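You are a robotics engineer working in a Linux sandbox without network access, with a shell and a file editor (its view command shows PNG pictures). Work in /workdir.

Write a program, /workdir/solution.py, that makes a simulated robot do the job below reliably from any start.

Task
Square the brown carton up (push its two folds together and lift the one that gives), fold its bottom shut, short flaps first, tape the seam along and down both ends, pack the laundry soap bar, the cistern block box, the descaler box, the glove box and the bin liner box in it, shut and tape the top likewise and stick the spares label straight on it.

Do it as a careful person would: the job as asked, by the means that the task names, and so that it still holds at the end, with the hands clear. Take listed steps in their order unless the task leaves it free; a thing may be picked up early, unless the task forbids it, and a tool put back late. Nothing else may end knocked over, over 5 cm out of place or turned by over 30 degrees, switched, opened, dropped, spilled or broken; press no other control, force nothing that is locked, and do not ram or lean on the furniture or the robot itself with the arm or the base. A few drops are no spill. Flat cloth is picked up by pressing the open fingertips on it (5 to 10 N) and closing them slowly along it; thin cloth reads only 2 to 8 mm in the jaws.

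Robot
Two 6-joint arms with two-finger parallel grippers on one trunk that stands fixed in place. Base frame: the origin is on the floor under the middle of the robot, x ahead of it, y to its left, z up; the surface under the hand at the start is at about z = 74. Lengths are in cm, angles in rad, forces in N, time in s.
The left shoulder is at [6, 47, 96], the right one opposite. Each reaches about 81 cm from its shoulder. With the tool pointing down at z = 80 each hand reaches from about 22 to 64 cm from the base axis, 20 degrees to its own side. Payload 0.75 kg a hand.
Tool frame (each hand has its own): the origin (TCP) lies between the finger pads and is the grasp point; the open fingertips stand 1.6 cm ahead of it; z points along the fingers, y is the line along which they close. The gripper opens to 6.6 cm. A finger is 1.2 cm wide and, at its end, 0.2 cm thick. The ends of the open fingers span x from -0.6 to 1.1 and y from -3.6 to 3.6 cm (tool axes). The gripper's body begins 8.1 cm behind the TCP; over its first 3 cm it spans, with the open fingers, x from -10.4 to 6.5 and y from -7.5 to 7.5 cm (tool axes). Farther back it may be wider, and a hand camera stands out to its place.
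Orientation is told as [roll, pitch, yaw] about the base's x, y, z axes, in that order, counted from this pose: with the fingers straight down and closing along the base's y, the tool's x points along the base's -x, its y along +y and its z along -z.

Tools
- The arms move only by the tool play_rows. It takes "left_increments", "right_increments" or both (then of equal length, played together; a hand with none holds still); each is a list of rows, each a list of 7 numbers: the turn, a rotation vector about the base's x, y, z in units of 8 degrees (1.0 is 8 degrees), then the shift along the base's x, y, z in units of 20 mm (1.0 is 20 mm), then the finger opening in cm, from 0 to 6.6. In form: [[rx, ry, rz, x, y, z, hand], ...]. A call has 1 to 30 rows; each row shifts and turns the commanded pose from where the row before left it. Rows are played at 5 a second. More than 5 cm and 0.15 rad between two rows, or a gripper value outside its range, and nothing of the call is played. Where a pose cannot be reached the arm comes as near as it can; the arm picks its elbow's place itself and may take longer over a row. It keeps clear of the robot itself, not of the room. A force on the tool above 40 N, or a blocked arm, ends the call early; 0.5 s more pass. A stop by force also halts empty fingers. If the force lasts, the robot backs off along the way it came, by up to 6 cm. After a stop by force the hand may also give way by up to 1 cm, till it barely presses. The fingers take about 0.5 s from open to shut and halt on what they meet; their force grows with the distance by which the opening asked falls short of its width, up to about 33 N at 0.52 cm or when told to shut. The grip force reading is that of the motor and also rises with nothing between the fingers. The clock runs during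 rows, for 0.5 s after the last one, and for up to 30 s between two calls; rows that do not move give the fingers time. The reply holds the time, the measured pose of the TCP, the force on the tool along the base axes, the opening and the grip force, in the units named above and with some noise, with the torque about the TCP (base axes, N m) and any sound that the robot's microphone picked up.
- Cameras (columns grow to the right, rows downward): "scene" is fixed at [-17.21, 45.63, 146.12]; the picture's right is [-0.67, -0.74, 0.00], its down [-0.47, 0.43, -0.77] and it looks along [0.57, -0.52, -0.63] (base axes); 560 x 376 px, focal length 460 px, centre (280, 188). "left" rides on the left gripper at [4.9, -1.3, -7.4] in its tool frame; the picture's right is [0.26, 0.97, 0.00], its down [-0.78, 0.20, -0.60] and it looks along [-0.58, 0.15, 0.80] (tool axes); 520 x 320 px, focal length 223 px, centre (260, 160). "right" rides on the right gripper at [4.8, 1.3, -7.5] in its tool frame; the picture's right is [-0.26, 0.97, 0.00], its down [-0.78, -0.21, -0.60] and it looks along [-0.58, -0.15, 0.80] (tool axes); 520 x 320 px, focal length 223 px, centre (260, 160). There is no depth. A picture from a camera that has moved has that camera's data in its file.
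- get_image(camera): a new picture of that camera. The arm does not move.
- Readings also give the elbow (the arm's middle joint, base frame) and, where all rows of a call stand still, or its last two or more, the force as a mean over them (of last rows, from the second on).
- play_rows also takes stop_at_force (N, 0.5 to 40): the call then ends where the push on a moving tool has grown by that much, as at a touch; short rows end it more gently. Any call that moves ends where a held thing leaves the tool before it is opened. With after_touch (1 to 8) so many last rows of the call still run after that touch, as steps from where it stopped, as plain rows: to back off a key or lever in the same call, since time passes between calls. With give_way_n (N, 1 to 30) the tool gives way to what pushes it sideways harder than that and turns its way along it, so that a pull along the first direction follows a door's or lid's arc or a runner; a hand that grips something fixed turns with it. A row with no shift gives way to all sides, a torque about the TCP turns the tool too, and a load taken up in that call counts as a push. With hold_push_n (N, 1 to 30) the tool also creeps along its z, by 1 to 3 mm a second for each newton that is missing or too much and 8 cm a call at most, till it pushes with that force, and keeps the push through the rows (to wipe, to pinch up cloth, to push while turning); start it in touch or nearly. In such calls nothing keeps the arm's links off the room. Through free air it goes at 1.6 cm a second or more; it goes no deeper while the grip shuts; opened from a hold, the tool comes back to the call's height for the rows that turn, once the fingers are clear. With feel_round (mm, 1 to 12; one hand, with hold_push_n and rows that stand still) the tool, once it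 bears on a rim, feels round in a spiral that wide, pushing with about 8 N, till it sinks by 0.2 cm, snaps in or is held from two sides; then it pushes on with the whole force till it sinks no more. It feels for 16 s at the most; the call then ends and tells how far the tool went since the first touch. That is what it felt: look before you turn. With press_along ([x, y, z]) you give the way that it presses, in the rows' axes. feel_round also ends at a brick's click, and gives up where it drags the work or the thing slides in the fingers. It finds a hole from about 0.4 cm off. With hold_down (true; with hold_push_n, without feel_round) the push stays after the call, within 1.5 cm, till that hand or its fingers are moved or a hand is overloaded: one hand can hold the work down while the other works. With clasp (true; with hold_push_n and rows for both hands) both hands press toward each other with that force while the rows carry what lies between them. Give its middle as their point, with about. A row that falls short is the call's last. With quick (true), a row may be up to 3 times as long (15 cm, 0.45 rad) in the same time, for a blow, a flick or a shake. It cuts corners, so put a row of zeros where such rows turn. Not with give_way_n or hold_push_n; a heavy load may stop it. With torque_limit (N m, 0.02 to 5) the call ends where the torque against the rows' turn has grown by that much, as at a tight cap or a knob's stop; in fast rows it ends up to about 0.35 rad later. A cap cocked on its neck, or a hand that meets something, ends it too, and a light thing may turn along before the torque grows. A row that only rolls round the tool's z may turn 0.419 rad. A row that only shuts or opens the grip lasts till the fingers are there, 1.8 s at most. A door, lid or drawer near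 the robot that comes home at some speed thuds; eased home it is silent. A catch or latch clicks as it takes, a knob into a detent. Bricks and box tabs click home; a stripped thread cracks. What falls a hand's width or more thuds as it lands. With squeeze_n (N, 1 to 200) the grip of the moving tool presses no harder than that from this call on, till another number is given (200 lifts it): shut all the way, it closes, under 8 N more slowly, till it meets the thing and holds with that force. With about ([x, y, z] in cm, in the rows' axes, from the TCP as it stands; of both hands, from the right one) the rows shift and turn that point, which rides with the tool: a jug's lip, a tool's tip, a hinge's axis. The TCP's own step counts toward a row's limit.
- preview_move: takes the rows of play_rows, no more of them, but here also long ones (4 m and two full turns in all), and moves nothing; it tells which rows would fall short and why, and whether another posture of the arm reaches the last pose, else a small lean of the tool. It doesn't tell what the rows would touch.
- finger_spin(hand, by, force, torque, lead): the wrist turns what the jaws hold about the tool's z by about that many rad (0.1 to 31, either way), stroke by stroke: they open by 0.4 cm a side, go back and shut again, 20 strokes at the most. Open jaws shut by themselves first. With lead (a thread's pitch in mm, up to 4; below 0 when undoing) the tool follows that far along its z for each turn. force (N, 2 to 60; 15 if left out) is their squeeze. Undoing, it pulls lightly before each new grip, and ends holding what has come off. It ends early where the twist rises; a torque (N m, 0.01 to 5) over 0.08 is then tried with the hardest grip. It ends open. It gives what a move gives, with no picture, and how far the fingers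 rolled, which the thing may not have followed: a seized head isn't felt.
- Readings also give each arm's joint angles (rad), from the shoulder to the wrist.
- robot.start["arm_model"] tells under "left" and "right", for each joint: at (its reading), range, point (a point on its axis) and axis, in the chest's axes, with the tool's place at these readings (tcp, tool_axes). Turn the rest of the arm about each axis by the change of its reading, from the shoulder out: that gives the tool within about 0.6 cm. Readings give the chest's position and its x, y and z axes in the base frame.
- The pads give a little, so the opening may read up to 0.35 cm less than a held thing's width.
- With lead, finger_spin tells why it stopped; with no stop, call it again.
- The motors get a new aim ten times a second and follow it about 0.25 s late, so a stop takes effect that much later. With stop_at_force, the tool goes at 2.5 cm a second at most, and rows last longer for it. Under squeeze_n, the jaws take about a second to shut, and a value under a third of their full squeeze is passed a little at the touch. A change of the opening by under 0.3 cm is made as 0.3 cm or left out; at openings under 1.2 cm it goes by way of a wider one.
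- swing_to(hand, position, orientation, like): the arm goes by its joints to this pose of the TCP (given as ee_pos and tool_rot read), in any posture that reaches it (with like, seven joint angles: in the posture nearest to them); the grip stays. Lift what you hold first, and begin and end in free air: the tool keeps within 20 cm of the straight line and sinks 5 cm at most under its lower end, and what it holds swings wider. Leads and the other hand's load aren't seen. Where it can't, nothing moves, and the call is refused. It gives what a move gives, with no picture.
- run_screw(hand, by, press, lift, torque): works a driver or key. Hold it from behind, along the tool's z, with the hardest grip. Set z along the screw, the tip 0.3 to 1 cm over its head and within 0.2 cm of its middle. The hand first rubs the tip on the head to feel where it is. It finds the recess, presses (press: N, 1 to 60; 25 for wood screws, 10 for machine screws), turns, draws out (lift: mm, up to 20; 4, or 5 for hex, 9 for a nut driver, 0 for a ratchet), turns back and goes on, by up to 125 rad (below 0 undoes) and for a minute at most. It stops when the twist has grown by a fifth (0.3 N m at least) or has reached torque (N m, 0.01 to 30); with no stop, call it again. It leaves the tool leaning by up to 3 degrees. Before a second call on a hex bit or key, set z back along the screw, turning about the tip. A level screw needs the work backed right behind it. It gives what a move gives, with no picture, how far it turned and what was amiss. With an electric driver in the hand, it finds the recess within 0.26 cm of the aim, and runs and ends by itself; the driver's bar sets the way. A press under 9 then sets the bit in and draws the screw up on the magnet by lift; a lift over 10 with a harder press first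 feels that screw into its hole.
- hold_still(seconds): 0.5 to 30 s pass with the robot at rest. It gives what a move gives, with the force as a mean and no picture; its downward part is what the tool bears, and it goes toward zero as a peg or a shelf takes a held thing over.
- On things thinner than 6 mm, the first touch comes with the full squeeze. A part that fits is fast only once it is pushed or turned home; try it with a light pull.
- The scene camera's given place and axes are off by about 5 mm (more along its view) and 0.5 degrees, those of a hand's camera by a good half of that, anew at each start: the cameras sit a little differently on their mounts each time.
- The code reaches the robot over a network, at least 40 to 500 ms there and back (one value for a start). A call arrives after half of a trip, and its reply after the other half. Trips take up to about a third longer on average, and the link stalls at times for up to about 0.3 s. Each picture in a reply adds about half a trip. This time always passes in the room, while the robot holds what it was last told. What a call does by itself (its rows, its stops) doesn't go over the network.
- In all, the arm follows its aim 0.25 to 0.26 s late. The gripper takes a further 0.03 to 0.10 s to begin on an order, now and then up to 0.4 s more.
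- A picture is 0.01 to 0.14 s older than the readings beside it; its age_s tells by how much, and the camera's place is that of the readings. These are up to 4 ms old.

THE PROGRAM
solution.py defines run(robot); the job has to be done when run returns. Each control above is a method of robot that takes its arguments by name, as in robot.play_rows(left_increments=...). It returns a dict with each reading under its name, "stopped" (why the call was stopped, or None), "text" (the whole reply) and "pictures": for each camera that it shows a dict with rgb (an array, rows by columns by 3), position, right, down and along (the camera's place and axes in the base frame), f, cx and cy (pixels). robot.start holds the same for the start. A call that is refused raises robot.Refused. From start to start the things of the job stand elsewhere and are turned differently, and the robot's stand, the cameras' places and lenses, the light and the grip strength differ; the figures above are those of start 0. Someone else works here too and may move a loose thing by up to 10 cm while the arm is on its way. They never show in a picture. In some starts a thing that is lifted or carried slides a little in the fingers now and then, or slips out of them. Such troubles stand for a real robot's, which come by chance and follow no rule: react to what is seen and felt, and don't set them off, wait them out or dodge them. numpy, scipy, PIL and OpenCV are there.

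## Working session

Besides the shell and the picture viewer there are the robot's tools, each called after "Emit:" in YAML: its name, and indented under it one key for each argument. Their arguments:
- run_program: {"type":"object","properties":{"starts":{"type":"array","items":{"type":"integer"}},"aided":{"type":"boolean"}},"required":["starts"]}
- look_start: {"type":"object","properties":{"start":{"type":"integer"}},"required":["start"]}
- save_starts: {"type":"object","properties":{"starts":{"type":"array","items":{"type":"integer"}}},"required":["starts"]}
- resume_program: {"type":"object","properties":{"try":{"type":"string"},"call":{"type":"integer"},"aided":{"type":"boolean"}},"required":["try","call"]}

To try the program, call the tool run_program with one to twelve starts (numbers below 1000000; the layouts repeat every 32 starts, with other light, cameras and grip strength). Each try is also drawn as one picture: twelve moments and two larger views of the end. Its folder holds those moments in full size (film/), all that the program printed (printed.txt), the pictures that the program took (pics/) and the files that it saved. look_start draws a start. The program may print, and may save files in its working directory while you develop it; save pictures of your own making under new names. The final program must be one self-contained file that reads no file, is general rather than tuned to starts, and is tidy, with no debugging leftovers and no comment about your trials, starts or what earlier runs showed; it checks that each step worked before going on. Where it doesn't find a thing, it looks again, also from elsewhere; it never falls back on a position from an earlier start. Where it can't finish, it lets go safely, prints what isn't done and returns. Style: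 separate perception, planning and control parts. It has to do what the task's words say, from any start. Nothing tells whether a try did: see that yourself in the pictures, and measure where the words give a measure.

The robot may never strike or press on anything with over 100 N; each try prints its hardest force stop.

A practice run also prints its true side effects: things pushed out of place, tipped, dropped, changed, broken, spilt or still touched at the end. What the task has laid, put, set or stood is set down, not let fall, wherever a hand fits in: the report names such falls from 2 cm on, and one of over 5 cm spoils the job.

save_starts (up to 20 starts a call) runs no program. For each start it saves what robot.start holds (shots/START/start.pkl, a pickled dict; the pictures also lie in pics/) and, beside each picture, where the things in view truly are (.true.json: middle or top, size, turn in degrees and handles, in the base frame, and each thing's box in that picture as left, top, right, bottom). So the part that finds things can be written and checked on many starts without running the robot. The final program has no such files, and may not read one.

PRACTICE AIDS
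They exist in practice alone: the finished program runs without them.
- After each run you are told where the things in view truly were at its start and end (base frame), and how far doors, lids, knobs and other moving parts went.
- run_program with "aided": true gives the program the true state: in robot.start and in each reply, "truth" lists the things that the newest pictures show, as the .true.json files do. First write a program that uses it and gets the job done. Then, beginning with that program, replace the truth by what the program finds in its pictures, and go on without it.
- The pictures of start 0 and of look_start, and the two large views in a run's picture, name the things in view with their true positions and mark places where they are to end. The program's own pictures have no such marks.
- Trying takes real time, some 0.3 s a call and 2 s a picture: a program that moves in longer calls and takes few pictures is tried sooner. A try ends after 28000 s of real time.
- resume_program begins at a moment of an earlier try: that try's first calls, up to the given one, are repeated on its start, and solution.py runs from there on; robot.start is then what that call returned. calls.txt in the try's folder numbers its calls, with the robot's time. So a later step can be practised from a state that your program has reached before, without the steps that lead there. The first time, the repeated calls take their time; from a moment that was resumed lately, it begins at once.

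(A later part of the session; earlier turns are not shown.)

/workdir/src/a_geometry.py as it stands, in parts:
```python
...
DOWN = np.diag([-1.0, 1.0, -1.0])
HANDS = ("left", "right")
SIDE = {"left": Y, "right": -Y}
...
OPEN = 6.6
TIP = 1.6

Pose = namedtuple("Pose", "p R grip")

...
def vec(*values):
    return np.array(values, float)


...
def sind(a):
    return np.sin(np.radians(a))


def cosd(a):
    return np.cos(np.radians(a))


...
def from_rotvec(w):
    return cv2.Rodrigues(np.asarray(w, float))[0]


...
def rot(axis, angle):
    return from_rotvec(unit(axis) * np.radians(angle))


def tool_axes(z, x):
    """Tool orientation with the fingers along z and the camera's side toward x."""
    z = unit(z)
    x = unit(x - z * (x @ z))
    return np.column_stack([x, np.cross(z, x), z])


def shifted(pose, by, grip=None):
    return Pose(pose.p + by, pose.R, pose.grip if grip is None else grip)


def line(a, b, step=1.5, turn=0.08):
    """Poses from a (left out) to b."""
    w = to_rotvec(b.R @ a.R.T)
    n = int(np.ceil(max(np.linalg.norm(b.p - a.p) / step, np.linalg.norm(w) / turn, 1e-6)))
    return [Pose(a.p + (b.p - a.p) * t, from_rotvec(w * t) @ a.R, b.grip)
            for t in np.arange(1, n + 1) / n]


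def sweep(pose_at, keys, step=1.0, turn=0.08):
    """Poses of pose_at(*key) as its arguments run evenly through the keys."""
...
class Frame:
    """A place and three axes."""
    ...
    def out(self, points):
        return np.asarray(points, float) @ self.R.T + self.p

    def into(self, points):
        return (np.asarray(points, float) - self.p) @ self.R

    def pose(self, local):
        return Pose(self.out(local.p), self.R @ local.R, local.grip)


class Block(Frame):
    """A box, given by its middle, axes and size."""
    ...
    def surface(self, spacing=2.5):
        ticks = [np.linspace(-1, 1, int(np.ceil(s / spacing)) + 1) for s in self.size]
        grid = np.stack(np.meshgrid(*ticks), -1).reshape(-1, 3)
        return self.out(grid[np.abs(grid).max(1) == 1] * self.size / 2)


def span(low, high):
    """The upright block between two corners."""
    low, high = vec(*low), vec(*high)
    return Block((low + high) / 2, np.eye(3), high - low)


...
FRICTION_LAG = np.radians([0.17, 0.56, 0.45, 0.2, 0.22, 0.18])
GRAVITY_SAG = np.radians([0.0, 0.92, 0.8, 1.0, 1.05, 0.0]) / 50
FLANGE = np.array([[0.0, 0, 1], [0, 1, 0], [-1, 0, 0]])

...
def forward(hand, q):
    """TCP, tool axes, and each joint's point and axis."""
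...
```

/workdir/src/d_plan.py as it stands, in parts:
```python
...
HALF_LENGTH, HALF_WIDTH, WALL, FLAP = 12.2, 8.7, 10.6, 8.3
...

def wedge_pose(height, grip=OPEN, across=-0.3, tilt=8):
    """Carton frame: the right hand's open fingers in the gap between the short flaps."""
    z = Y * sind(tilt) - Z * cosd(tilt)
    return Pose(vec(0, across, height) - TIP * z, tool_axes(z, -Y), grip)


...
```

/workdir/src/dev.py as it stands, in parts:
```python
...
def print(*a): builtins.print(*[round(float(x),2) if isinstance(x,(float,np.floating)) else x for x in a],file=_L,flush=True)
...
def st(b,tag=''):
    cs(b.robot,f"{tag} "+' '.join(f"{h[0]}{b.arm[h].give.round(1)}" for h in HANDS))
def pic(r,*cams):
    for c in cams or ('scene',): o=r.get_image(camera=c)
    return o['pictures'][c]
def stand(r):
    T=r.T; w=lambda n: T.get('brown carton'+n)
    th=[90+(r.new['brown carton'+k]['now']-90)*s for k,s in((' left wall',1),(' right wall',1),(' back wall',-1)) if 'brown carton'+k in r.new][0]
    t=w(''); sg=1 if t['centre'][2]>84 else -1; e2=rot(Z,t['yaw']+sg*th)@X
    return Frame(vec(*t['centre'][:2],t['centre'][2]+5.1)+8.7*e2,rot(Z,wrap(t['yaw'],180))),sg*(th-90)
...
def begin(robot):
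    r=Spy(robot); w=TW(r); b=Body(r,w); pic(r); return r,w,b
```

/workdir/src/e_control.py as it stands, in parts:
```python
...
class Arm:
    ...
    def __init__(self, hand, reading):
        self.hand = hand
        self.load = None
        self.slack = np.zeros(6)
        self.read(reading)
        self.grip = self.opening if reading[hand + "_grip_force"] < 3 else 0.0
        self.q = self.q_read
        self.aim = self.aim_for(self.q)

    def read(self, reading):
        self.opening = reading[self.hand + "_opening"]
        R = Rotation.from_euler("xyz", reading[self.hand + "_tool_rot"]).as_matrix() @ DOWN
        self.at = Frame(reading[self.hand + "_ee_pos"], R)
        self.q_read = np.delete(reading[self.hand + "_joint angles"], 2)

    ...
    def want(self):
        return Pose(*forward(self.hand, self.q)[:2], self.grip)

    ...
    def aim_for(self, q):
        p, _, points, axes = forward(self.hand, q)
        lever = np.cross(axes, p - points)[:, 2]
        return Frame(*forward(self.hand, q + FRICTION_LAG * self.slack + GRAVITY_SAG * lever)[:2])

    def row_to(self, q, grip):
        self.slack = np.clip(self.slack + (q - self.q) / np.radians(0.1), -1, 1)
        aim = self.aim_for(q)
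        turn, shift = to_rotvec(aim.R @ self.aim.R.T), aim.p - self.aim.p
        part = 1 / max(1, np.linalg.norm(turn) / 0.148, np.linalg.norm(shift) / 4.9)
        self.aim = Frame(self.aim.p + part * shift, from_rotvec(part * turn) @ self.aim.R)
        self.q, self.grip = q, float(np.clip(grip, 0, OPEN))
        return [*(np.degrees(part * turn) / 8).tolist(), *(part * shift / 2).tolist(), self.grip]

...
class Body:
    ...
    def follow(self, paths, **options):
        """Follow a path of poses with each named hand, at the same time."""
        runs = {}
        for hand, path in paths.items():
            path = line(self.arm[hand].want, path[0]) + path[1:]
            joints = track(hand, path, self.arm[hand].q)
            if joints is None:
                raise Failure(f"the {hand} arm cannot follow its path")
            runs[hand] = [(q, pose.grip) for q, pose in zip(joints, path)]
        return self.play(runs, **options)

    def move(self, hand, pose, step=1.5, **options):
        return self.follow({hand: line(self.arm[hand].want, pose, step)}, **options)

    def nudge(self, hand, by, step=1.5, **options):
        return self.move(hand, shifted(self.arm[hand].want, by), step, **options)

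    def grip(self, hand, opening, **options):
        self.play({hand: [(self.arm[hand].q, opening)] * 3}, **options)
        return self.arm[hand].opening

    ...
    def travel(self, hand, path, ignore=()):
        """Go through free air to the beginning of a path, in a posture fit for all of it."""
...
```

View /workdir/v/a.png

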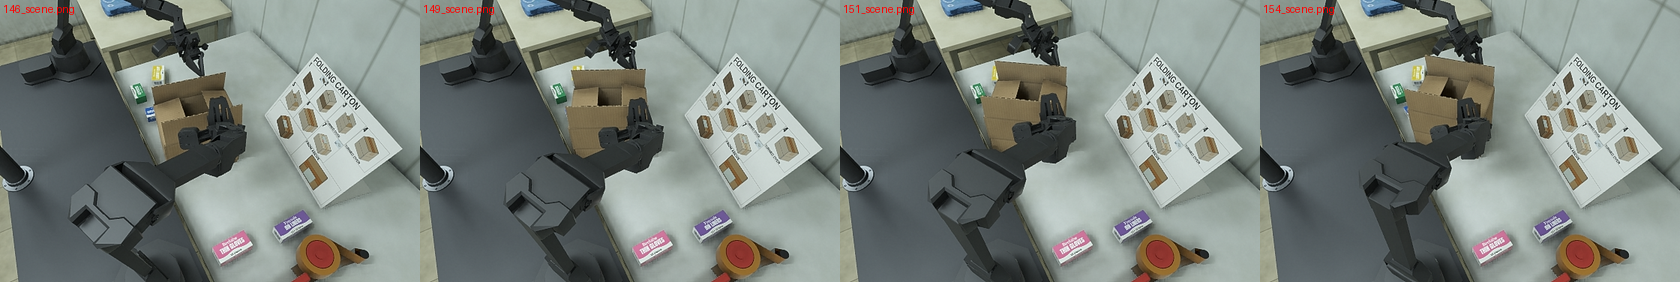

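```bash
cd /workdir && python3 - <<'E'
import re
def sub(f,*pairs):
    s=open(f).read()
    for a,b in zip(pairs[::2],pairs[1::2]):
        assert a in s,a; s=s.replace(a,b)
    open(f,'w').write(s)
open('dev/ed.py','w').write('''def sub(f,*pairs):
    f='/workdir/src/'+f; s=open(f).read()
    for a,b in zip(pairs[::2],pairs[1::2]):
        assert s.count(a)==1,(s.count(a),a); s=s.replace(a,b)
    open(f,'w').write(s)
''')
sub('src/a_geometry.py','Pose = namedtuple("Pose", "p R grip")','Pose = namedtuple("Pose", "p R grip push", defaults=[np.zeros(3)])',
'return Pose(pose.p + by, pose.R, pose.grip if grip is None else grip)','return Pose(pose.p + by, pose.R, pose.grip if grip is None else grip)',
'from_rotvec(w * t) @ a.R, b.grip)','from_rotvec(w * t) @ a.R, b.grip, a.push + (b.push - a.push) * t)',
'np.linalg.norm(w) / turn, 1e-6)','np.linalg.norm(w) / turn,\n                        np.linalg.norm(b.push - a.push) / 4, 1e-6)',
'self.R @ local.R, local.grip)','self.R @ local.R, local.grip, self.R @ local.push)',
'FLANGE =','STIFFNESS = 100 * vec(43, 265, 227, 78, 37, 10.4)\nFLANGE =')
sub('src/e_control.py','self.slack = np.zeros(6)','self.slack, self.push = np.zeros(6), np.zeros(3)',
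'self.q)[:2], self.grip)','self.q)[:2], self.grip, self.push)',
'''lever = np.cross(axes, p - points)[:, 2]
        return Frame(*forward(self.hand, q + FRICTION_LAG * self.slack + GRAVITY_SAG * lever)[:2])''',
'''lever = np.cross(axes, p - points)
        ahead = FRICTION_LAG * self.slack + GRAVITY_SAG * lever[:, 2] + lever @ self.push / STIFFNESS
        return Frame(*forward(self.hand, q + ahead)[:2])''',
'''def row_to(self, q, grip):
''','''def row_to(self, q, grip, push=np.zeros(3)):
        self.push = push
''','(q, pose.grip) for','(q, pose.grip, pose.push) for','(self.arm[hand].q, opening)]','(self.arm[hand].q, opening, self.arm[hand].push)]')
s=open('src/d_plan.py').read(); s=s[:s.index('def wedge_pose')]+'''def wedge_pose(height, grip=OPEN, across=5.3, tilt=4):
    """Carton frame: the left hand's open fingers in the gap between the short flaps."""
    z = Y * sind(tilt) - Z * cosd(tilt)
    return Pose(vec(0, across, height) - TIP * z, tool_axes(z, -Y), grip)


def press_pose(hand, along, inward, height, slope, sole, down=0.0, push=0.0):
    """Carton frame: an open hand from its side, by the point `sole` cm behind its lower fingertip."""
    side = SIDE[hand]
    z = -side * cosd(slope) - Z * sind(slope)
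    up = Z * cosd(slope) - side * sind(slope)
    touch = X * along + side * (HALF_WIDTH - inward) + Z * height
    return Pose(touch + (sole - TIP) * z + (OPEN / 2 + 0.2 + 0.47 * sole) * up, tool_axes(z, X), OPEN,
                -down * Z - push * side)


def long_flap_pose(hand, along, radius, angle, slope, sole, down=0.0, push=0.0):
    return press_pose(hand, along, radius * sind(angle), 0.35 + radius * cosd(angle) + 0.2 * sind(angle),
                      slope, sole, down, push)
'''
open('src/d_plan.py','w').write(s)
E
dev/b <<'E'
def run(robot):
    r,w,b=begin(robot); R,L='right','left'
    F,sh=stand(r); w.carton=Block(F.p-5.2*Z,F.R,(25,17.8,27.8))
    W=lambda *k: F.pose(wedge_pose(*k)); P={h:(lambda *k,h=h: F.pose(long_flap_pose(h,*k))) for h in HANDS}
    drag=lambda x:[(x,12,0,10,2.5,0,0),(x,8.3,0,10,2.5,0,0),(x,8.3,0,10,2.5,12,0),(x,8.3,10,10,2.5,12,2),(x,8.3,25,12,2.5,8,1),(x,8.3,42,15,2.5,6,0),(x,8.3,57,20,2.5,5,0),(x,8.3,75,27,2.5,5,0),(x,8.3,90,28,2.5,10,0)]
    def do(h,K):
        for k in zip(K,K[1:]): b.follow({h:sweep(P[h],k)}); st(b,k[1][1:3])
    K=drag(5.5); K2=[K[-1],(5.5,8.3,50,28,2.5,0,0),(5.5,9,40,45,0,0,0),(5.5,5.5,42,45,0,0,0),(5.5,5.5,90,45,0,0,0),(5.5,5.5,90,45,0,10,0)]
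    b.travel(R,sweep(P[R],K+K2))
    b.travel(L,sweep(W,[(11,),(-2.5,)])); b.move(L,W(4),free=True); pic(r,L)
    b.move(L,W(-2.5)); st(b); pic(r,L)
    do(R,K[:7]); pic(r)
    b.grip(L,3); b.move(L,W(12,3)); st(b)
    do(R,K[6:]); r.hold_still(seconds=5); do(R,K2); pic(r)
    F,sh=stand(r); K=drag(-7); b.travel(L,sweep(P[L],K)); do(L,K); pic(r,'scene',L)
E
dev/dry 031 -1 200
```

```text
EXC Failure('the left arm finds no way to where it has to go') [('run', 534), ('travel', 475)]
```

```bash
cd /workdir && PYTHONPATH=dev python3 - <<'E'
from ed import sub
sub('d_plan.py',"the left hand's open","the right hand's open","z = Y * sind(tilt) - Z * cosd(tilt)\n    return Pose(vec(0, across, height) - TIP * z, tool_axes(z, -Y), grip)","z = -Y * sind(tilt) - Z * cosd(tilt)\n    return Pose(vec(0, -across, height) - TIP * z, tool_axes(z, Y), grip)")
E
dev/b <<'E'
def run(robot):
    r,w,b=begin(robot); R,L='right','left'
    F,sh=stand(r); w.carton=Block(F.p-5.2*Z,F.R,(25,17.8,27.8))
    W=lambda *k: F.pose(shifted(wedge_pose(*k),.6*X)); P={h:(lambda *k,h=h: F.pose(long_flap_pose(h,*k))) for h in HANDS}
    drag=lambda x:[(x,12,0,10,2.5,0,0),(x,8.3,0,10,2.5,0,0),(x,8.3,0,10,2.5,12,0),(x,8.3,10,10,2.5,12,2),(x,8.3,25,12,2.5,8,1),(x,8.3,42,15,2.5,6,0),(x,8.3,57,20,2.5,5,0),(x,8.3,75,27,2.5,5,0),(x,8.3,90,28,2.5,10,0),(x,8.3,50,28,2.5,0,0),(x,11,10,28,2.5,0,0)]
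    def do(h,K):
        for k in zip(K,K[1:]): b.follow({h:sweep(P[h],k)}); st(b,k[1][1:3])
    K=drag(-6); K2=[(5.5,8.3,50,28,2.5,0,0),(5.5,9,40,45,0,0,0),(5.5,5.5,42,45,0,0,0),(5.5,5.5,90,45,0,0,0),(5.5,5.5,90,45,0,10,0)]
    b.travel(R,sweep(W,[(11,),(-2.5,)])); b.move(R,W(4),free=True); pic(r,R)
    b.travel(L,sweep(P[L],K))
    b.move(R,W(-2.5)); st(b); pic(r,R)
    do(L,K[:7]); pic(r)
    b.grip(R,3); b.move(R,W(12,3)); st(b)
    do(L,K[6:9]); r.hold_still(seconds=5); do(L,K[8:]); pic(r)
    F,sh=stand(r); K=drag(5.5); b.travel(R,sweep(P[R],K[:-1]+K2)); do(R,K[:9]); r.hold_still(seconds=5); do(R,K[8:9]+K2); pic(r)
    F,sh=stand(r); do(L,drag(-7)[:-4:-1]); pic(r,'scene',L,R)
E
dev/dry 031 -1 200
```

```text
2
  C43 (8.3, 50) l[ 0.   0.1 -0.4] r[-0.3  0.  -2.4] [31.9, -14.3, 87.9] -12.0 90 lb=81 rb=70 bw=92
  C44 (8.3, 90) l[-0.   0.4 -2.4] r[-0.3  0.  -2.4] [31.9, -14.3, 87.9] -12.0 90 lb=81 rb=70 bw=92
```

Emit:
resume_program:
  try: "031_start10"
  call: 80
  aided: true

```text
start 10: the program ran to its end; ended at 247 s after 47 calls; force stops 0; side effects: sp carton front bottom is still touched; sp carton back bottom is still touched; picture: runs/035_start10/film.png
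truly, at the start (base frame, cm): brown carton middle [38.3, -12.6, 74.2], turned -81.0 degrees; laundry soap bar middle [36.8, 33.6, 75.7], turned 66.0 degrees; brown carton inside top [33.6, -13.3, 82.8], turned -81.0 degrees; cistern block box middle [28.8, 13.2, 75.5], turned -10.0 degrees; descaler box middle [25.2, 26.7, 75.8], turned -92.0 degrees; glove box middle [28.2, -46.0, 75.9], turned 1.0 degrees; bin liner box middle [47.2, -48.7, 76.0], turned 1.0 degrees; spares label middle [44.1, 13.5, 81.5], turned -108.0 degrees; brown carton back bottom flap middle [31.3, -30.8, 75.2], turned to 0.0 degrees (shut 90.0, open 0.0); brown carton back wall middle [40.9, -29.3, 75.2], turned to 178.0 degrees (shut 90.0, open 0.0); brown carton front bottom flap middle [28.7, -14.0, 74.2], turned to 0.0 degrees (shut 90.0, open 0.0); brown carton left bottom flap middle [28.6, -10.5, 74.9], turned to 0.0 degrees (shut 90.0, open 0.0); brown carton left wall middle [37.7, -9.1, 74.9], turned to 2.0 degrees (shut 90.0, open 0.0); brown carton back top flap middle [50.4, -27.9, 75.2], turned to 0.0 degrees (shut 90.0, open 0.0); brown carton front top flap middle [47.8, -11.1, 74.2], turned to 0.0 degrees (shut 90.0, open 0.0); brown carton left top flap middle [46.9, -7.7, 74.9], turned to 0.0 degrees (shut 90.0, open 0.0)
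truly, at the end (base frame, cm): brown carton middle [31.3, -14.4, 87.9], turned -12.0 degrees; brown carton inside top [33.1, -6.0, 92.6], turned -12.0 degrees; cistern block box middle [28.8, 13.2, 75.5], turned -10.0 degrees; descaler box middle [25.2, 26.7, 75.8], turned -92.0 degrees; glove box middle [28.2, -46.0, 75.9], turned 1.0 degrees; bin liner box middle [47.2, -48.8, 76.0], turned 2.0 degrees; spares label middle [44.1, 13.5, 81.5], turned -108.0 degrees; brown carton right bottom flap middle [41.0, -7.6, 92.8], turned to 90.0 degrees (shut 90.0, open 0.0); brown carton left bottom flap middle [25.6, -4.4, 92.8], turned to 90.0 degrees (shut 90.0, open 0.0); brown carton front bottom flap middle [32.2, -10.2, 93.2], turned to 90.3 degrees (shut 90.0, open 0.0); brown carton back bottom flap middle [34.4, -1.8, 93.3], turned to 89.3 degrees (shut 90.0, open 0.0); brown carton back wall middle [35.3, 2.4, 87.9], turned to 91.5 degrees (shut 90.0, open 0.0); brown carton front top flap middle [31.3, -14.4, 78.3], turned to 0.9 degrees (shut 90.0, open 0.0); label feeder middle [46.5, 12.7, 77.7], turned -108.0 degrees; carton leaflet middle [72.2, -28.6, 87.3], turned -99.0 degrees
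truly, parts that move: brown carton back bottom flap turns from 90 (shut) to 0 (open) degrees: 0 at the start, -0.5 to 90.1 on the way, 89.3 at the end; brown carton back wall turns from 90 (shut) to 0 (open) degrees: 178 at the start, 90.7 to 178 on the way, 91.5 at the end; brown carton front bottom flap turns from 90 (shut) to 0 (open) degrees: 0 at the start, -1.4 to 90.3 on the way, 90.3 at the end; brown carton left bottom flap turns from 90 (shut) to 0 (open) degrees: 0 at the start, 0 to 101.5 on the way, 90 at the end; brown carton left wall turns from 90 (shut) to 0 (open) degrees: 2 at the start, 2 to 87.8 on the way, 87.8 at the end; brown carton back top flap turns from 90 (shut) to 0 (open) degrees: 0 at the start, -0.1 to 4.5 on the way, 1.8 at the end; brown carton front top flap turns from 90 (shut) to 0 (open) degrees: 0 at the start, -3.6 to 4.8 on the way, 0.9 at the end; brown carton left top flap turns from 90 (shut) to 0 (open) degrees: 0 at the start, 0 to 0 on the way, -0 at the end
```

```bash
cd /workdir && dev/l; dev/v 4 0.75 -8:
```

```text
/workdir/runs/035_start10 127 246.8 s get_image
  C8  l[-0.1  0.1  0.1] r[-0.1  0.1  0.1] [32.4, -14.4, 87.9] -11.0 90 lb=101 rb=101 bw=92 lw=88
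  C10 (8.3, 0) l[-0.1  0.1  0.1] r[-0.1  0.1  0.1] [32.4, -14.4, 87.9] -11.0 90 lb=101 rb=101 bw=92
  C11 (8.3, 0) l[-0.1  0.2 -1.4] r[-0.1  0.1  0.1] [32.4, -14.4, 87.9] -11.0 90 lb=101 rb=101 bw=92
  C12 (8.3, 10) l[-0.1  0.  -1.4] r[-0.1  0.   0.1] [32.4, -14.5, 87.9] -11.0 90 bb=10 lb=101 rb=101 bw=92
  C13 (8.3, 25) l[ 0.2  0.3 -1.2] r[ 0.  -0.1  0. ] [32.5, -14.7, 87.9] -11.0 90 bb=21 lb=102 rb=102 bw=92
  C14 (8.3, 42) l[ 0.3  0.3 -0.8] r[ 0.1 -0.2  0. ] [32.5, -14.7, 87.9] -11.0 90 bb=36 lb=102 rb=102 bw=92
  C15 (8.3, 57) l[ 0.4  0.3 -0.5] r[ 0.1 -0.2  0. ] [32.5, -14.7, 87.9] -11.0 90 bb=50 lb=102 rb=102 bw=92
  C18  l[ 0.4  0.2 -0.5] r[-0.   0.1 -0. ] [32.5, -14.8, 87.9] -11.0 90 bb=50 lb=85 rb=89 ft=3 bw=92
  C19 (8.3, 75) l[0.5 0.2 0.1] r[-0.   0.1 -0. ] [32.5, -14.8, 87.9] -11.0 90 bb=65 lb=87 rb=89 bw=92
  C20 (8.3, 90) l[ 0.   0.3 -1.3] r[-0.   0.1 -0. ] [32.3, -14.1, 87.9] -11.0 90 bb=90 lb=90 rb=90 bt=3 bw=92
  C22 (8.3, 50) l[ 0.   0.1 -0.3] r[-0.   0.1 -0. ] [32.1, -14.3, 87.9] -11.0 90 bb=52 lb=86 rb=89 bw=92
  C23 (11, 10) l[ 0.1 -0.  -0.3] r[-0.   0.1 -0. ] [32.1, -14.3, 87.9] -11.0 90 bb=52 lb=86 rb=89 bw=92
  C28 (8.3, 0) l[ 0.1  0.  -0.3] r[ 0.2 -0.1  0.1] [32.1, -14.3, 87.9] -11.0 90 bb=52 lb=86 rb=89 bw=92
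  C29 (8.3, 0) l[ 0.1  0.  -0.3] r[ 0.2 -0.2 -1. ] [32.1, -14.3, 87.9] -11.0 90 bb=52 lb=86 rb=89 bw=92
  C30 (8.3, 10) l[ 0.1  0.  -0.3] r[ 0.2  0.  -0.9] [32.2, -14.0, 87.9] -11.0 90 bb=51 fb=7 lb=86 rb=89 bw=92
  C31 (8.3, 25) l[ 0.1  0.  -0.3] r[ 0.3 -0.1 -0.4] [32.6, -12.9, 87.9] -10.0 90 bb=50 fb=13 lb=86 rb=89 bt=4 ft=-4 bw=92
  C32 (8.3, 42) l[ 0.1  0.  -0.3] r[ 0.4 -0.1  0.3] [32.7, -12.7, 87.9] -10.0 90 bb=50 fb=26 lb=86 rb=88 bt=4 ft=-4 bw=91
  C33 (8.3, 57) l[ 0.1  0.  -0.3] r[ 0.5 -0.   0.5] [32.6, -13.4, 87.9] -11.0 90 bb=50 fb=46 lb=88 rb=88 bw=91
  C34 (8.3, 75) l[ 0.1  0.  -0.3] r[ 0.4 -0.1  0. ] [32.1, -14.3, 87.9] -11.0 90 bb=50 fb=69 lb=89 rb=88 ft=5 bw=91
  C35 (8.3, 90) l[ 0.1  0.  -0.3] r[ 0.  -0.2 -0.9] [31.7, -14.7, 87.9] -11.0 90 bb=50 fb=90 lb=90 rb=90 ft=3 bw=91
  C37 (8.3, 50) l[ 0.1  0.  -0.3] r[ 0.  -0.  -0.4] [31.6, -14.7, 87.9] -11.0 90 bb=50 fb=52 lb=88 rb=88 bw=91
  C38 (9, 40) l[ 0.1  0.  -0.3] r[ 0.   0.1 -0.2] [31.6, -14.7, 87.9] -11.0 90 bb=50 fb=52 lb=88 rb=88 bw=91
  C39 (5.5, 42) l[ 0.1  0.  -0.3] r[ 0.1  0.1 -0.2] [31.6, -14.7, 87.9] -11.0 90 bb=50 fb=52 lb=88 rb=88 bw=91
  C40 (5.5, 90) l[ 0.1  0.  -0.3] r[0.1 0.2 0.4] [31.7, -14.6, 87.9] -11.0 90 bb=50 fb=80 lb=89 rb=89 bw=91
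  C41 (5.5, 90) l[ 0.1  0.  -0.3] r[-0.1 -0.1 -0.7] [31.6, -14.9, 87.9] -11.0 90 bb=52 fb=90 lb=90 rb=90 ft=3 bw=92
  C43 (8.3, 50) l[-0.   0.   0.1] r[-0.1 -0.1 -0.7] [31.6, -14.8, 87.9] -11.0 90 bb=52 fb=90 lb=90 rb=90 ft=3 bw=92
  C44 (8.3, 90) l[-0.5  0.1 -1.2] r[-0.3  0.  -0.7] [31.3, -14.4, 87.9] -12.0 90 bb=89 fb=90 lb=90 rb=90 bw=92
/workdir/runs/035_start10 8
```

View /workdir/v/a.png

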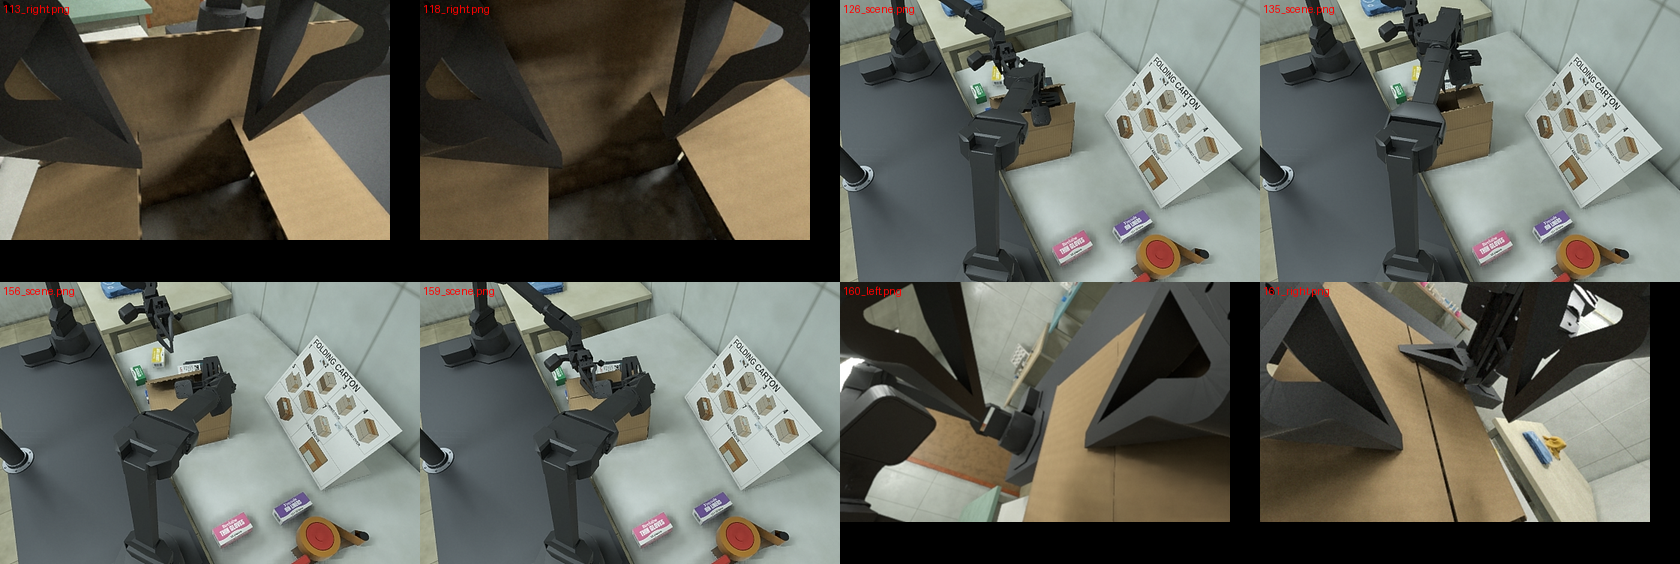

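```bash
cd /workdir && PYTHONPATH=dev python3 - <<'E'
from ed import sub
sub('e_control.py',"        self.load = None\n","        self.load, self.contact = None, np.zeros(3)\n",
"p, _, points, axes = forward(self.hand, q)","p, R, points, axes = forward(self.hand, q)",
"""lever = np.cross(axes, p - points)
        ahead = FRICTION_LAG * self.slack + GRAVITY_SAG * lever[:, 2] + lever @ self.push / STIFFNESS""",
"""sag = GRAVITY_SAG * np.cross(axes, p - points)[:, 2]
        bend = np.cross(axes, p + R @ self.contact - points) @ self.push / STIFFNESS
        ahead = FRICTION_LAG * self.slack + sag + bend""")
E
cat >> src/dev.py <<'E'
def gun_true(r,b):
    """gun frame (origin roller) in the tool frame, from truth"""
    g=r.new['red tape gun']; T=b.arm['right'].at; h=T.into(g['handles'][0]); d=T.into(g['centre'])-h
    Rg=rot(Y,np.degrees(np.arctan2(d[2],-d[0])))@DOWN; print('  G',h,d,np.degrees(np.arctan2(d[2],-d[0])),b.arm['right'].opening)
    return Frame(h+Rg@vec(23.45,-3.3,0),Rg)
def gun_pose(G,x,z,lean,fx=0,fz=0,y=0):
    u=-Z*cosd(lean)+X*sind(lean); v=X*cosd(lean)+Z*sind(lean); R=np.column_stack([u,v,np.cross(u,v)])@G.R.T
    return Pose(vec(x,y,z)-R@G.p,R,0,vec(fx,0,fz))
GUNPTS=np.vstack([span((-13.3,-1.6,-1.1),(0,1.6,1.1)).surface(),span((0,-4.5,-3),(17.4,8,3)).surface()])-(16.2,-3.3,0)
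E
dev/b <<'E'
def run(robot):
    r,w,b=begin(robot); R,L='right','left'; a=b.arm[R]
    F,sh=stand(r); w.carton=Block(F.p-9.3*Z,F.R,(25,17.8,19.6))
    b.nudge(L,-1*Z); b.nudge(R,8*Z); st(b)
    b.travel(R,[Pose(vec(36,-50,95),DOWN,6.6)]); pic(r,R); g=r.T['red tape gun']; print(g)
    G=Frame(g['handles'][0],rot(Z,g['yaw'])); p=G.pose(Pose(vec(4.2,0,0),DOWN,4.6)); p.p[2]=77
    b.travel(R,[shifted(p,7*Z)]); b.move(R,p); print(b.grip(R,0)); b.nudge(R,4*Z,step=.7); b.nudge(R,12*Z); pic(r,R); G=gun_true(r,b); a.load=G.out(GUNPTS)
    P=lambda *k: F.pose(gun_pose(G,*k))
    b.travel(R,sweep(P,[(17,-5,5),(13.6,1.7,10),(0,1.7,25),(-13.6,1.7,40),(-13.6,-5,55)]),ignore=['red tape gun']); pic(r,'scene',L,R); G=gun_true(r,b); st(b)
E
dev/dry 035 -1 300
```

```text
  C3  l[ 0.   0.1 -0.9] r[-0.1 -0.2  0.8] [31.3, -14.4, 87.9] -12.0 90 bb=89 fb=90 lb=90 rb=90 bw=92 lw=88
EXC KeyError('red tape gun') [('run', 539)]
```

Emit:
resume_program:
  try: "035_start10"
  call: 127
  aided: true

```text
start 10: the program ran to its end; ended at 271 s after 12 calls; force stops 0; side effects: sp carton front bottom is still touched; sp gun is still touched; sp carton back bottom is still touched; picture: runs/036_start10/film.png
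truly, at the start (base frame, cm): brown carton middle [38.3, -12.6, 74.2], turned -81.0 degrees; laundry soap bar middle [36.8, 33.6, 75.7], turned 66.0 degrees; brown carton inside top [33.6, -13.3, 82.8], turned -81.0 degrees; cistern block box middle [28.8, 13.2, 75.5], turned -10.0 degrees; descaler box middle [25.2, 26.7, 75.8], turned -92.0 degrees; glove box middle [28.2, -46.0, 75.9], turned 1.0 degrees; bin liner box middle [47.2, -48.7, 76.0], turned 1.0 degrees; spares label middle [44.1, 13.5, 81.5], turned -108.0 degrees; brown carton back bottom flap middle [31.3, -30.8, 75.2], turned to 0.0 degrees (shut 90.0, open 0.0); brown carton back wall middle [40.9, -29.3, 75.2], turned to 178.0 degrees (shut 90.0, open 0.0); brown carton front bottom flap middle [28.7, -14.0, 74.2], turned to 0.0 degrees (shut 90.0, open 0.0); brown carton left bottom flap middle [28.6, -10.5, 74.9], turned to 0.0 degrees (shut 90.0, open 0.0); brown carton left wall middle [37.7, -9.1, 74.9], turned to 2.0 degrees (shut 90.0, open 0.0); brown carton back top flap middle [50.4, -27.9, 75.2], turned to 0.0 degrees (shut 90.0, open 0.0); brown carton front top flap middle [47.8, -11.1, 74.2], turned to 0.0 degrees (shut 90.0, open 0.0); brown carton left top flap middle [46.9, -7.7, 74.9], turned to 0.0 degrees (shut 90.0, open 0.0)
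truly, at the end (base frame, cm): brown carton middle [30.9, -14.8, 87.9], turned -13.0 degrees; laundry soap bar middle [36.8, 33.6, 75.7], turned 66.0 degrees; brown carton inside top [32.8, -6.3, 92.6], turned -13.0 degrees; cistern block box middle [28.8, 13.2, 75.5], turned -10.0 degrees; descaler box middle [25.2, 26.7, 75.8], turned -92.0 degrees; glove box middle [28.2, -46.0, 75.9], turned 1.0 degrees; bin liner box middle [47.2, -48.8, 76.0], turned 2.0 degrees; spares label middle [44.1, 13.5, 81.5], turned -108.0 degrees; brown carton left bottom flap middle [25.3, -4.8, 92.8], turned to 90.0 degrees (shut 90.0, open 0.0); brown carton front bottom flap middle [31.9, -10.6, 93.2], turned to 90.3 degrees (shut 90.0, open 0.0); red tape gun middle [43.8, -60.1, 88.6], turned 3.0 degrees; brown carton back bottom flap middle [34.2, -2.2, 93.2], turned to 90.0 degrees (shut 90.0, open 0.0); brown carton left wall middle [21.1, -3.7, 87.9], turned to 88.5 degrees (shut 90.0, open 0.0); brown carton right bottom flap middle [40.7, -8.0, 92.8], turned to 90.0 degrees (shut 90.0, open 0.0); brown carton back wall middle [35.1, 2.1, 87.9], turned to 91.5 degrees (shut 90.0, open 0.0); brown carton left top flap middle [21.1, -3.7, 78.7], turned to -0.0 degrees (shut 90.0, open 0.0)
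truly, parts that move: brown carton back bottom flap turns from 90 (shut) to 0 (open) degrees: 0 at the start, -0.5 to 90.1 on the way, 90 at the end; brown carton back wall turns from 90 (shut) to 0 (open) degrees: 178 at the start, 90.7 to 178 on the way, 91.5 at the end; brown carton front bottom flap turns from 90 (shut) to 0 (open) degrees: 0 at the start, -1.4 to 90.3 on the way, 90.3 at the end; brown carton left bottom flap turns from 90 (shut) to 0 (open) degrees: 0 at the start, 0 to 101.5 on the way, 90 at the end; brown carton left wall turns from 90 (shut) to 0 (open) degrees: 2 at the start, 2 to 89.3 on the way, 88.5 at the end; brown carton back top flap turns from 90 (shut) to 0 (open) degrees: 0 at the start, -0.6 to 1.8 on the way, -0.5 at the end; brown carton front top flap turns from 90 (shut) to 0 (open) degrees: 0 at the start, -3.6 to 3 on the way, 2.7 at the end; brown carton left top flap turns from 90 (shut) to 0 (open) degrees: 0 at the start, 0 to 0 on the way, -0 at the end
```

```bash
cd /workdir && dev/l 300; dev/v 3 1 -5:
```

```text
/workdir/runs/036_start10 139 270.6 s get_image
  C3  l[-0.2 -0.2  0.8] r[-0.3 -0.5 -1.8] [30.9, -14.8, 87.9] -13.0 90 bb=90 fb=90 lb=90 rb=90 ft=3 bw=92
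{'name': 'red tape gun', 'centre': [44.3, -60.3, 76.9], 'size': [30.7, 12.5, 5.8], 'yaw': 2.0, 'tilt': 0, 'foot_top_z': [74.0, 79.8], 'handles': [[35.0, -62.3, 76.9]]}
2.2
  G [ 2.36  0.06 -2.08] [-7.38  1.76  5.69] 37.63 2.17
EXC Failure('the right arm finds no way to where it has to go') [('run', 543), ('travel', 476)]
/workdir/runs/036_start10 4
```

View /workdir/v/a.png

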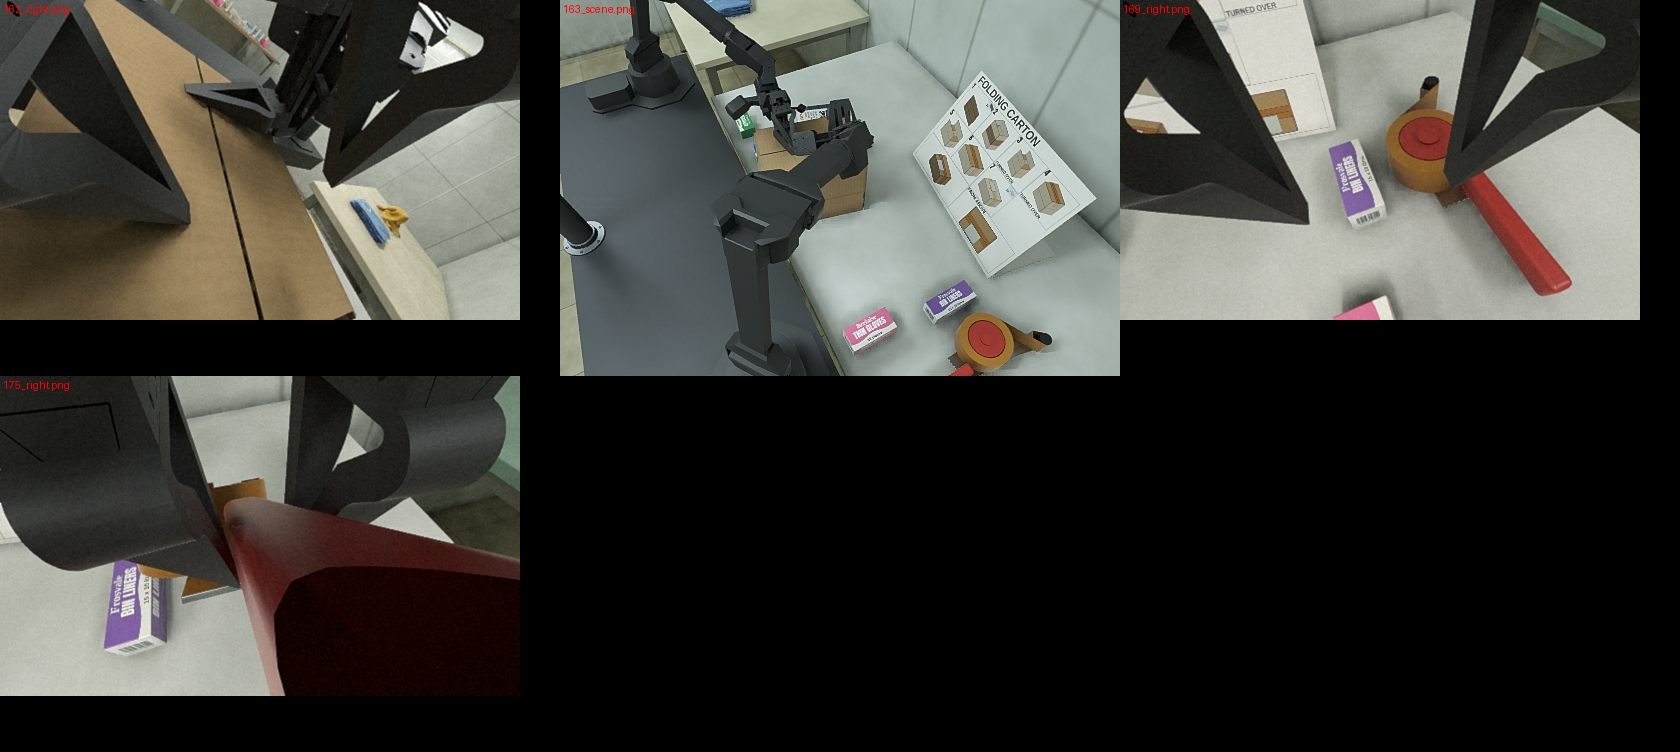

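```bash
cd /workdir && dev/b <<'E'
def run(robot):
    r,w,b=begin(robot); R,L='right','left'; a=b.arm[R]
    b.travel(R,[Pose(vec(36,-55,92),DOWN,6.6)]); pic(r,R)
    for u,z,tilt in[(-3,74.4,0),(-3,75.0,0),(-3,75.7,0),(-3,76.4,0),(-1.2,74.5,20),(-1.2,75.7,20),(-1,74.6,40),(-1,75.7,40),(-1,75.7,55)]:
        g=r.T['red tape gun']; G=Frame(vec(*g['handles'][0][:2],0),rot(Z,g['yaw'])); T=rot(Y,-tilt)@DOWN; p=G.pose(Pose(vec(7.25+u,0,z)-TIP*T[:,2],T,4.2))
        b.travel(R,[shifted(p,7*Z-2*X)]); b.move(R,shifted(p,-1*X)); b.move(R,p); o=b.grip(R,0); print(u,z,tilt,o,a.give,b.reply['right_grip_force']); pic(r,R); gun_true(r,b); b.nudge(R,6*Z,step=.7); r.hold_still(seconds=3); pic(r,R); gun_true(r,b)
        b.move(R,p,step=.7); b.grip(R,4.5); b.nudge(R,8*Z-2*X); pic(r,R)
E
```

```text
(no output)
```

Emit:
run_program:
  starts: [10]
  aided: true

```text
start 10: the program ran to its end; ended at 137 s after 99 calls; force stops 3, the hardest at 47 N; side effects: none; picture: runs/037_start10/film.png
truly, at the start (base frame, cm): brown carton middle [38.3, -12.6, 74.2], turned -81.0 degrees; laundry soap bar middle [36.8, 33.6, 75.7], turned 66.0 degrees; brown carton inside top [33.6, -13.3, 82.8], turned -81.0 degrees; cistern block box middle [28.8, 13.2, 75.5], turned -10.0 degrees; descaler box middle [25.2, 26.7, 75.8], turned -92.0 degrees; glove box middle [28.2, -46.0, 75.9], turned 1.0 degrees; bin liner box middle [47.2, -48.7, 76.0], turned 1.0 degrees; spares label middle [44.1, 13.5, 81.5], turned -108.0 degrees; brown carton back bottom flap middle [31.3, -30.8, 75.2], turned to 0.0 degrees (shut 90.0, open 0.0); brown carton back wall middle [40.9, -29.3, 75.2], turned to 178.0 degrees (shut 90.0, open 0.0); brown carton front bottom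 flap middle [28.7, -14.0, 74.2], turned to 0.0 degrees (shut 90.0, open 0.0); brown carton left bottom flap middle [28.6, -10.5, 74.9], turned to 0.0 degrees (shut 90.0, open 0.0); brown carton left wall middle [37.7, -9.1, 74.9], turned to 2.0 degrees (shut 90.0, open 0.0); brown carton back top flap middle [50.4, -27.9, 75.2], turned to 0.0 degrees (shut 90.0, open 0.0); brown carton front top flap middle [47.8, -11.1, 74.2], turned to 0.0 degrees (shut 90.0, open 0.0); brown carton left top flap middle [46.9, -7.7, 74.9], turned to 0.0 degrees (shut 90.0, open 0.0)
truly, at the end (base frame, cm): brown carton middle [38.3, -12.6, 74.2], turned -81.0 degrees; laundry soap bar middle [36.8, 33.6, 75.7], turned 66.0 degrees; brown carton inside top [33.6, -13.3, 82.8], turned -81.0 degrees; cistern block box middle [28.8, 13.2, 75.5], turned -10.0 degrees; descaler box middle [25.2, 26.7, 75.8], turned -92.0 degrees; glove box middle [28.2, -46.0, 75.9], turned 1.0 degrees; bin liner box middle [47.2, -48.7, 76.0], turned 1.0 degrees; spares label middle [44.1, 13.5, 81.5], turned -108.0 degrees; red tape gun middle [47.8, -74.3, 76.9], turned 86.0 degrees; label feeder middle [46.5, 12.7, 77.7], turned -108.0 degrees; brown carton left bottom flap middle [28.6, -10.5, 74.9], turned to 0.0 degrees (shut 90.0, open 0.0); brown carton left wall middle [37.7, -9.1, 74.9], turned to 2.0 degrees (shut 90.0, open 0.0); brown carton front bottom flap middle [28.7, -14.0, 74.2], turned to 0.0 degrees (shut 90.0, open 0.0); brown carton left top flap middle [46.9, -7.7, 74.9], turned to 0.0 degrees (shut 90.0, open 0.0); brown carton front top flap middle [47.8, -11.1, 74.2], turned to 0.0 degrees (shut 90.0, open 0.0)
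truly, parts that move: brown carton back bottom flap turns from 90 (shut) to 0 (open) degrees: 0 at the start, 0 to 0 on the way, 0 at the end; brown carton back wall turns from 90 (shut) to 0 (open) degrees: 178 at the start, 178 to 178 on the way, 178 at the end; brown carton front bottom flap turns from 90 (shut) to 0 (open) degrees: 0 at the start, 0 to 0 on the way, 0 at the end; brown carton left bottom flap turns from 90 (shut) to 0 (open) degrees: 0 at the start, 0 to 0 on the way, 0 at the end; brown carton left wall turns from 90 (shut) to 0 (open) degrees: 2 at the start, 2 to 2 on the way, 2 at the end; brown carton back top flap turns from 90 (shut) to 0 (open) degrees: 0 at the start, 0 to 0 on the way, 0 at the end; brown carton front top flap turns from 90 (shut) to 0 (open) degrees: 0 at the start, 0 to 0 on the way, 0 at the end; brown carton left top flap turns from 90 (shut) to 0 (open) degrees: 0 at the start, 0 to 0 on the way, 0 at the end
```

```bash
cd /workdir && dev/l 300; dev/v 3 1 3::3
```

```text
/workdir/runs/037_start10 99 136.8 s get_image
-3 74.4 0 2.2 [0.05 0.06 0.06] 33.0
  G [ 4.31 -0.14 -0.82] [-9.38  1.73 -0.04] -0.25 2.2
  G [ 3.68  0.13 -1.83] [-9.08  1.33  2.52] 15.51 2.17
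  ! 12 ['stopped in row 7 (right hand): the force on the tool passed its limit at 47 N (the readings are from after the stop); the commanded pose is now the measured one']
-3 75.0 0 2.2 [0.03 0.31 0.05] 32.7
  G [ 4.3  -0.08 -0.23] [-9.38  1.61 -0.05] -0.28 2.2
  G [ 3.75  0.03 -1.2 ] [-9.1   1.4   2.38] 14.65 2.17
  ! 24 ['stopped in row 9 (right hand): the force on the tool passed its limit at 45 N (the readings are from after the stop); the commanded pose is now the measured one']
-3 75.7 0 2.17 [ 0.16  0.15 -0.11] 33.4
  G [ 4.36 -0.07  0.28] [-9.37  1.47  0.03] 0.2 2.17
  G [ 3.89 -0.08 -0.68] [-9.07  1.49  2.37] 14.66 2.17
  ! 36 ['stopped in row 9 (right hand): the force on the tool passed its limit at 44 N (the readings are from after the stop); the commanded pose is now the measured one']
-3 76.4 0 2.17 [ 0.19  0.06 -0.09] 32.5
  G [ 4.47 -0.1   1.02] [-9.41  1.59 -0.02] -0.11 2.17
  G [ 4.17 -0.11 -0.01] [-9.09  1.46  2.36] 14.57 2.17
-1.2 74.5 20 2.2 [0.06 0.2  0.03] 32.9
  G [ 5.04 -0.47 -2.76] [-8.83  1.55  3.21] 20.0 2.2
  G [ 4.05 -0.36 -3.7 ] [-7.91  1.38  5.18] 33.21 2.17
-1.2 75.7 20 2.17 [ 0.19 -0.02  0.4 ] 32.7
  G [ 5.54 -0.58 -1.26] [-8.81  1.61  3.18] 19.85 2.17
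  G [ 5.32 -0.37 -1.39] [-8.65  1.39  3.47] 21.85 2.17
-1 74.6 40 2.2 [0.16 0.07 0.13] 33.1
  G [ 3.45 -0.84 -4.12] [-7.19  1.64  6.02] 39.94 2.2
  G [ 3.33 -0.89 -4.15] [-7.22  1.78  6.02] 39.82 2.2
-1 75.7 40 2.2 [0.02 0.07 0.03] 32.8
  G [ 4.15 -0.84 -3.43] [-7.17  1.89  6.07] 40.24 2.2
  G [ 3.95 -0.61 -3.63] [-6.96  1.45  6.3 ] 42.12 2.17
EXC Failure('the right arm finds no way to where it has to go') [('run', 540), ('travel', 476)]
/workdir/runs/037_start10 8
```

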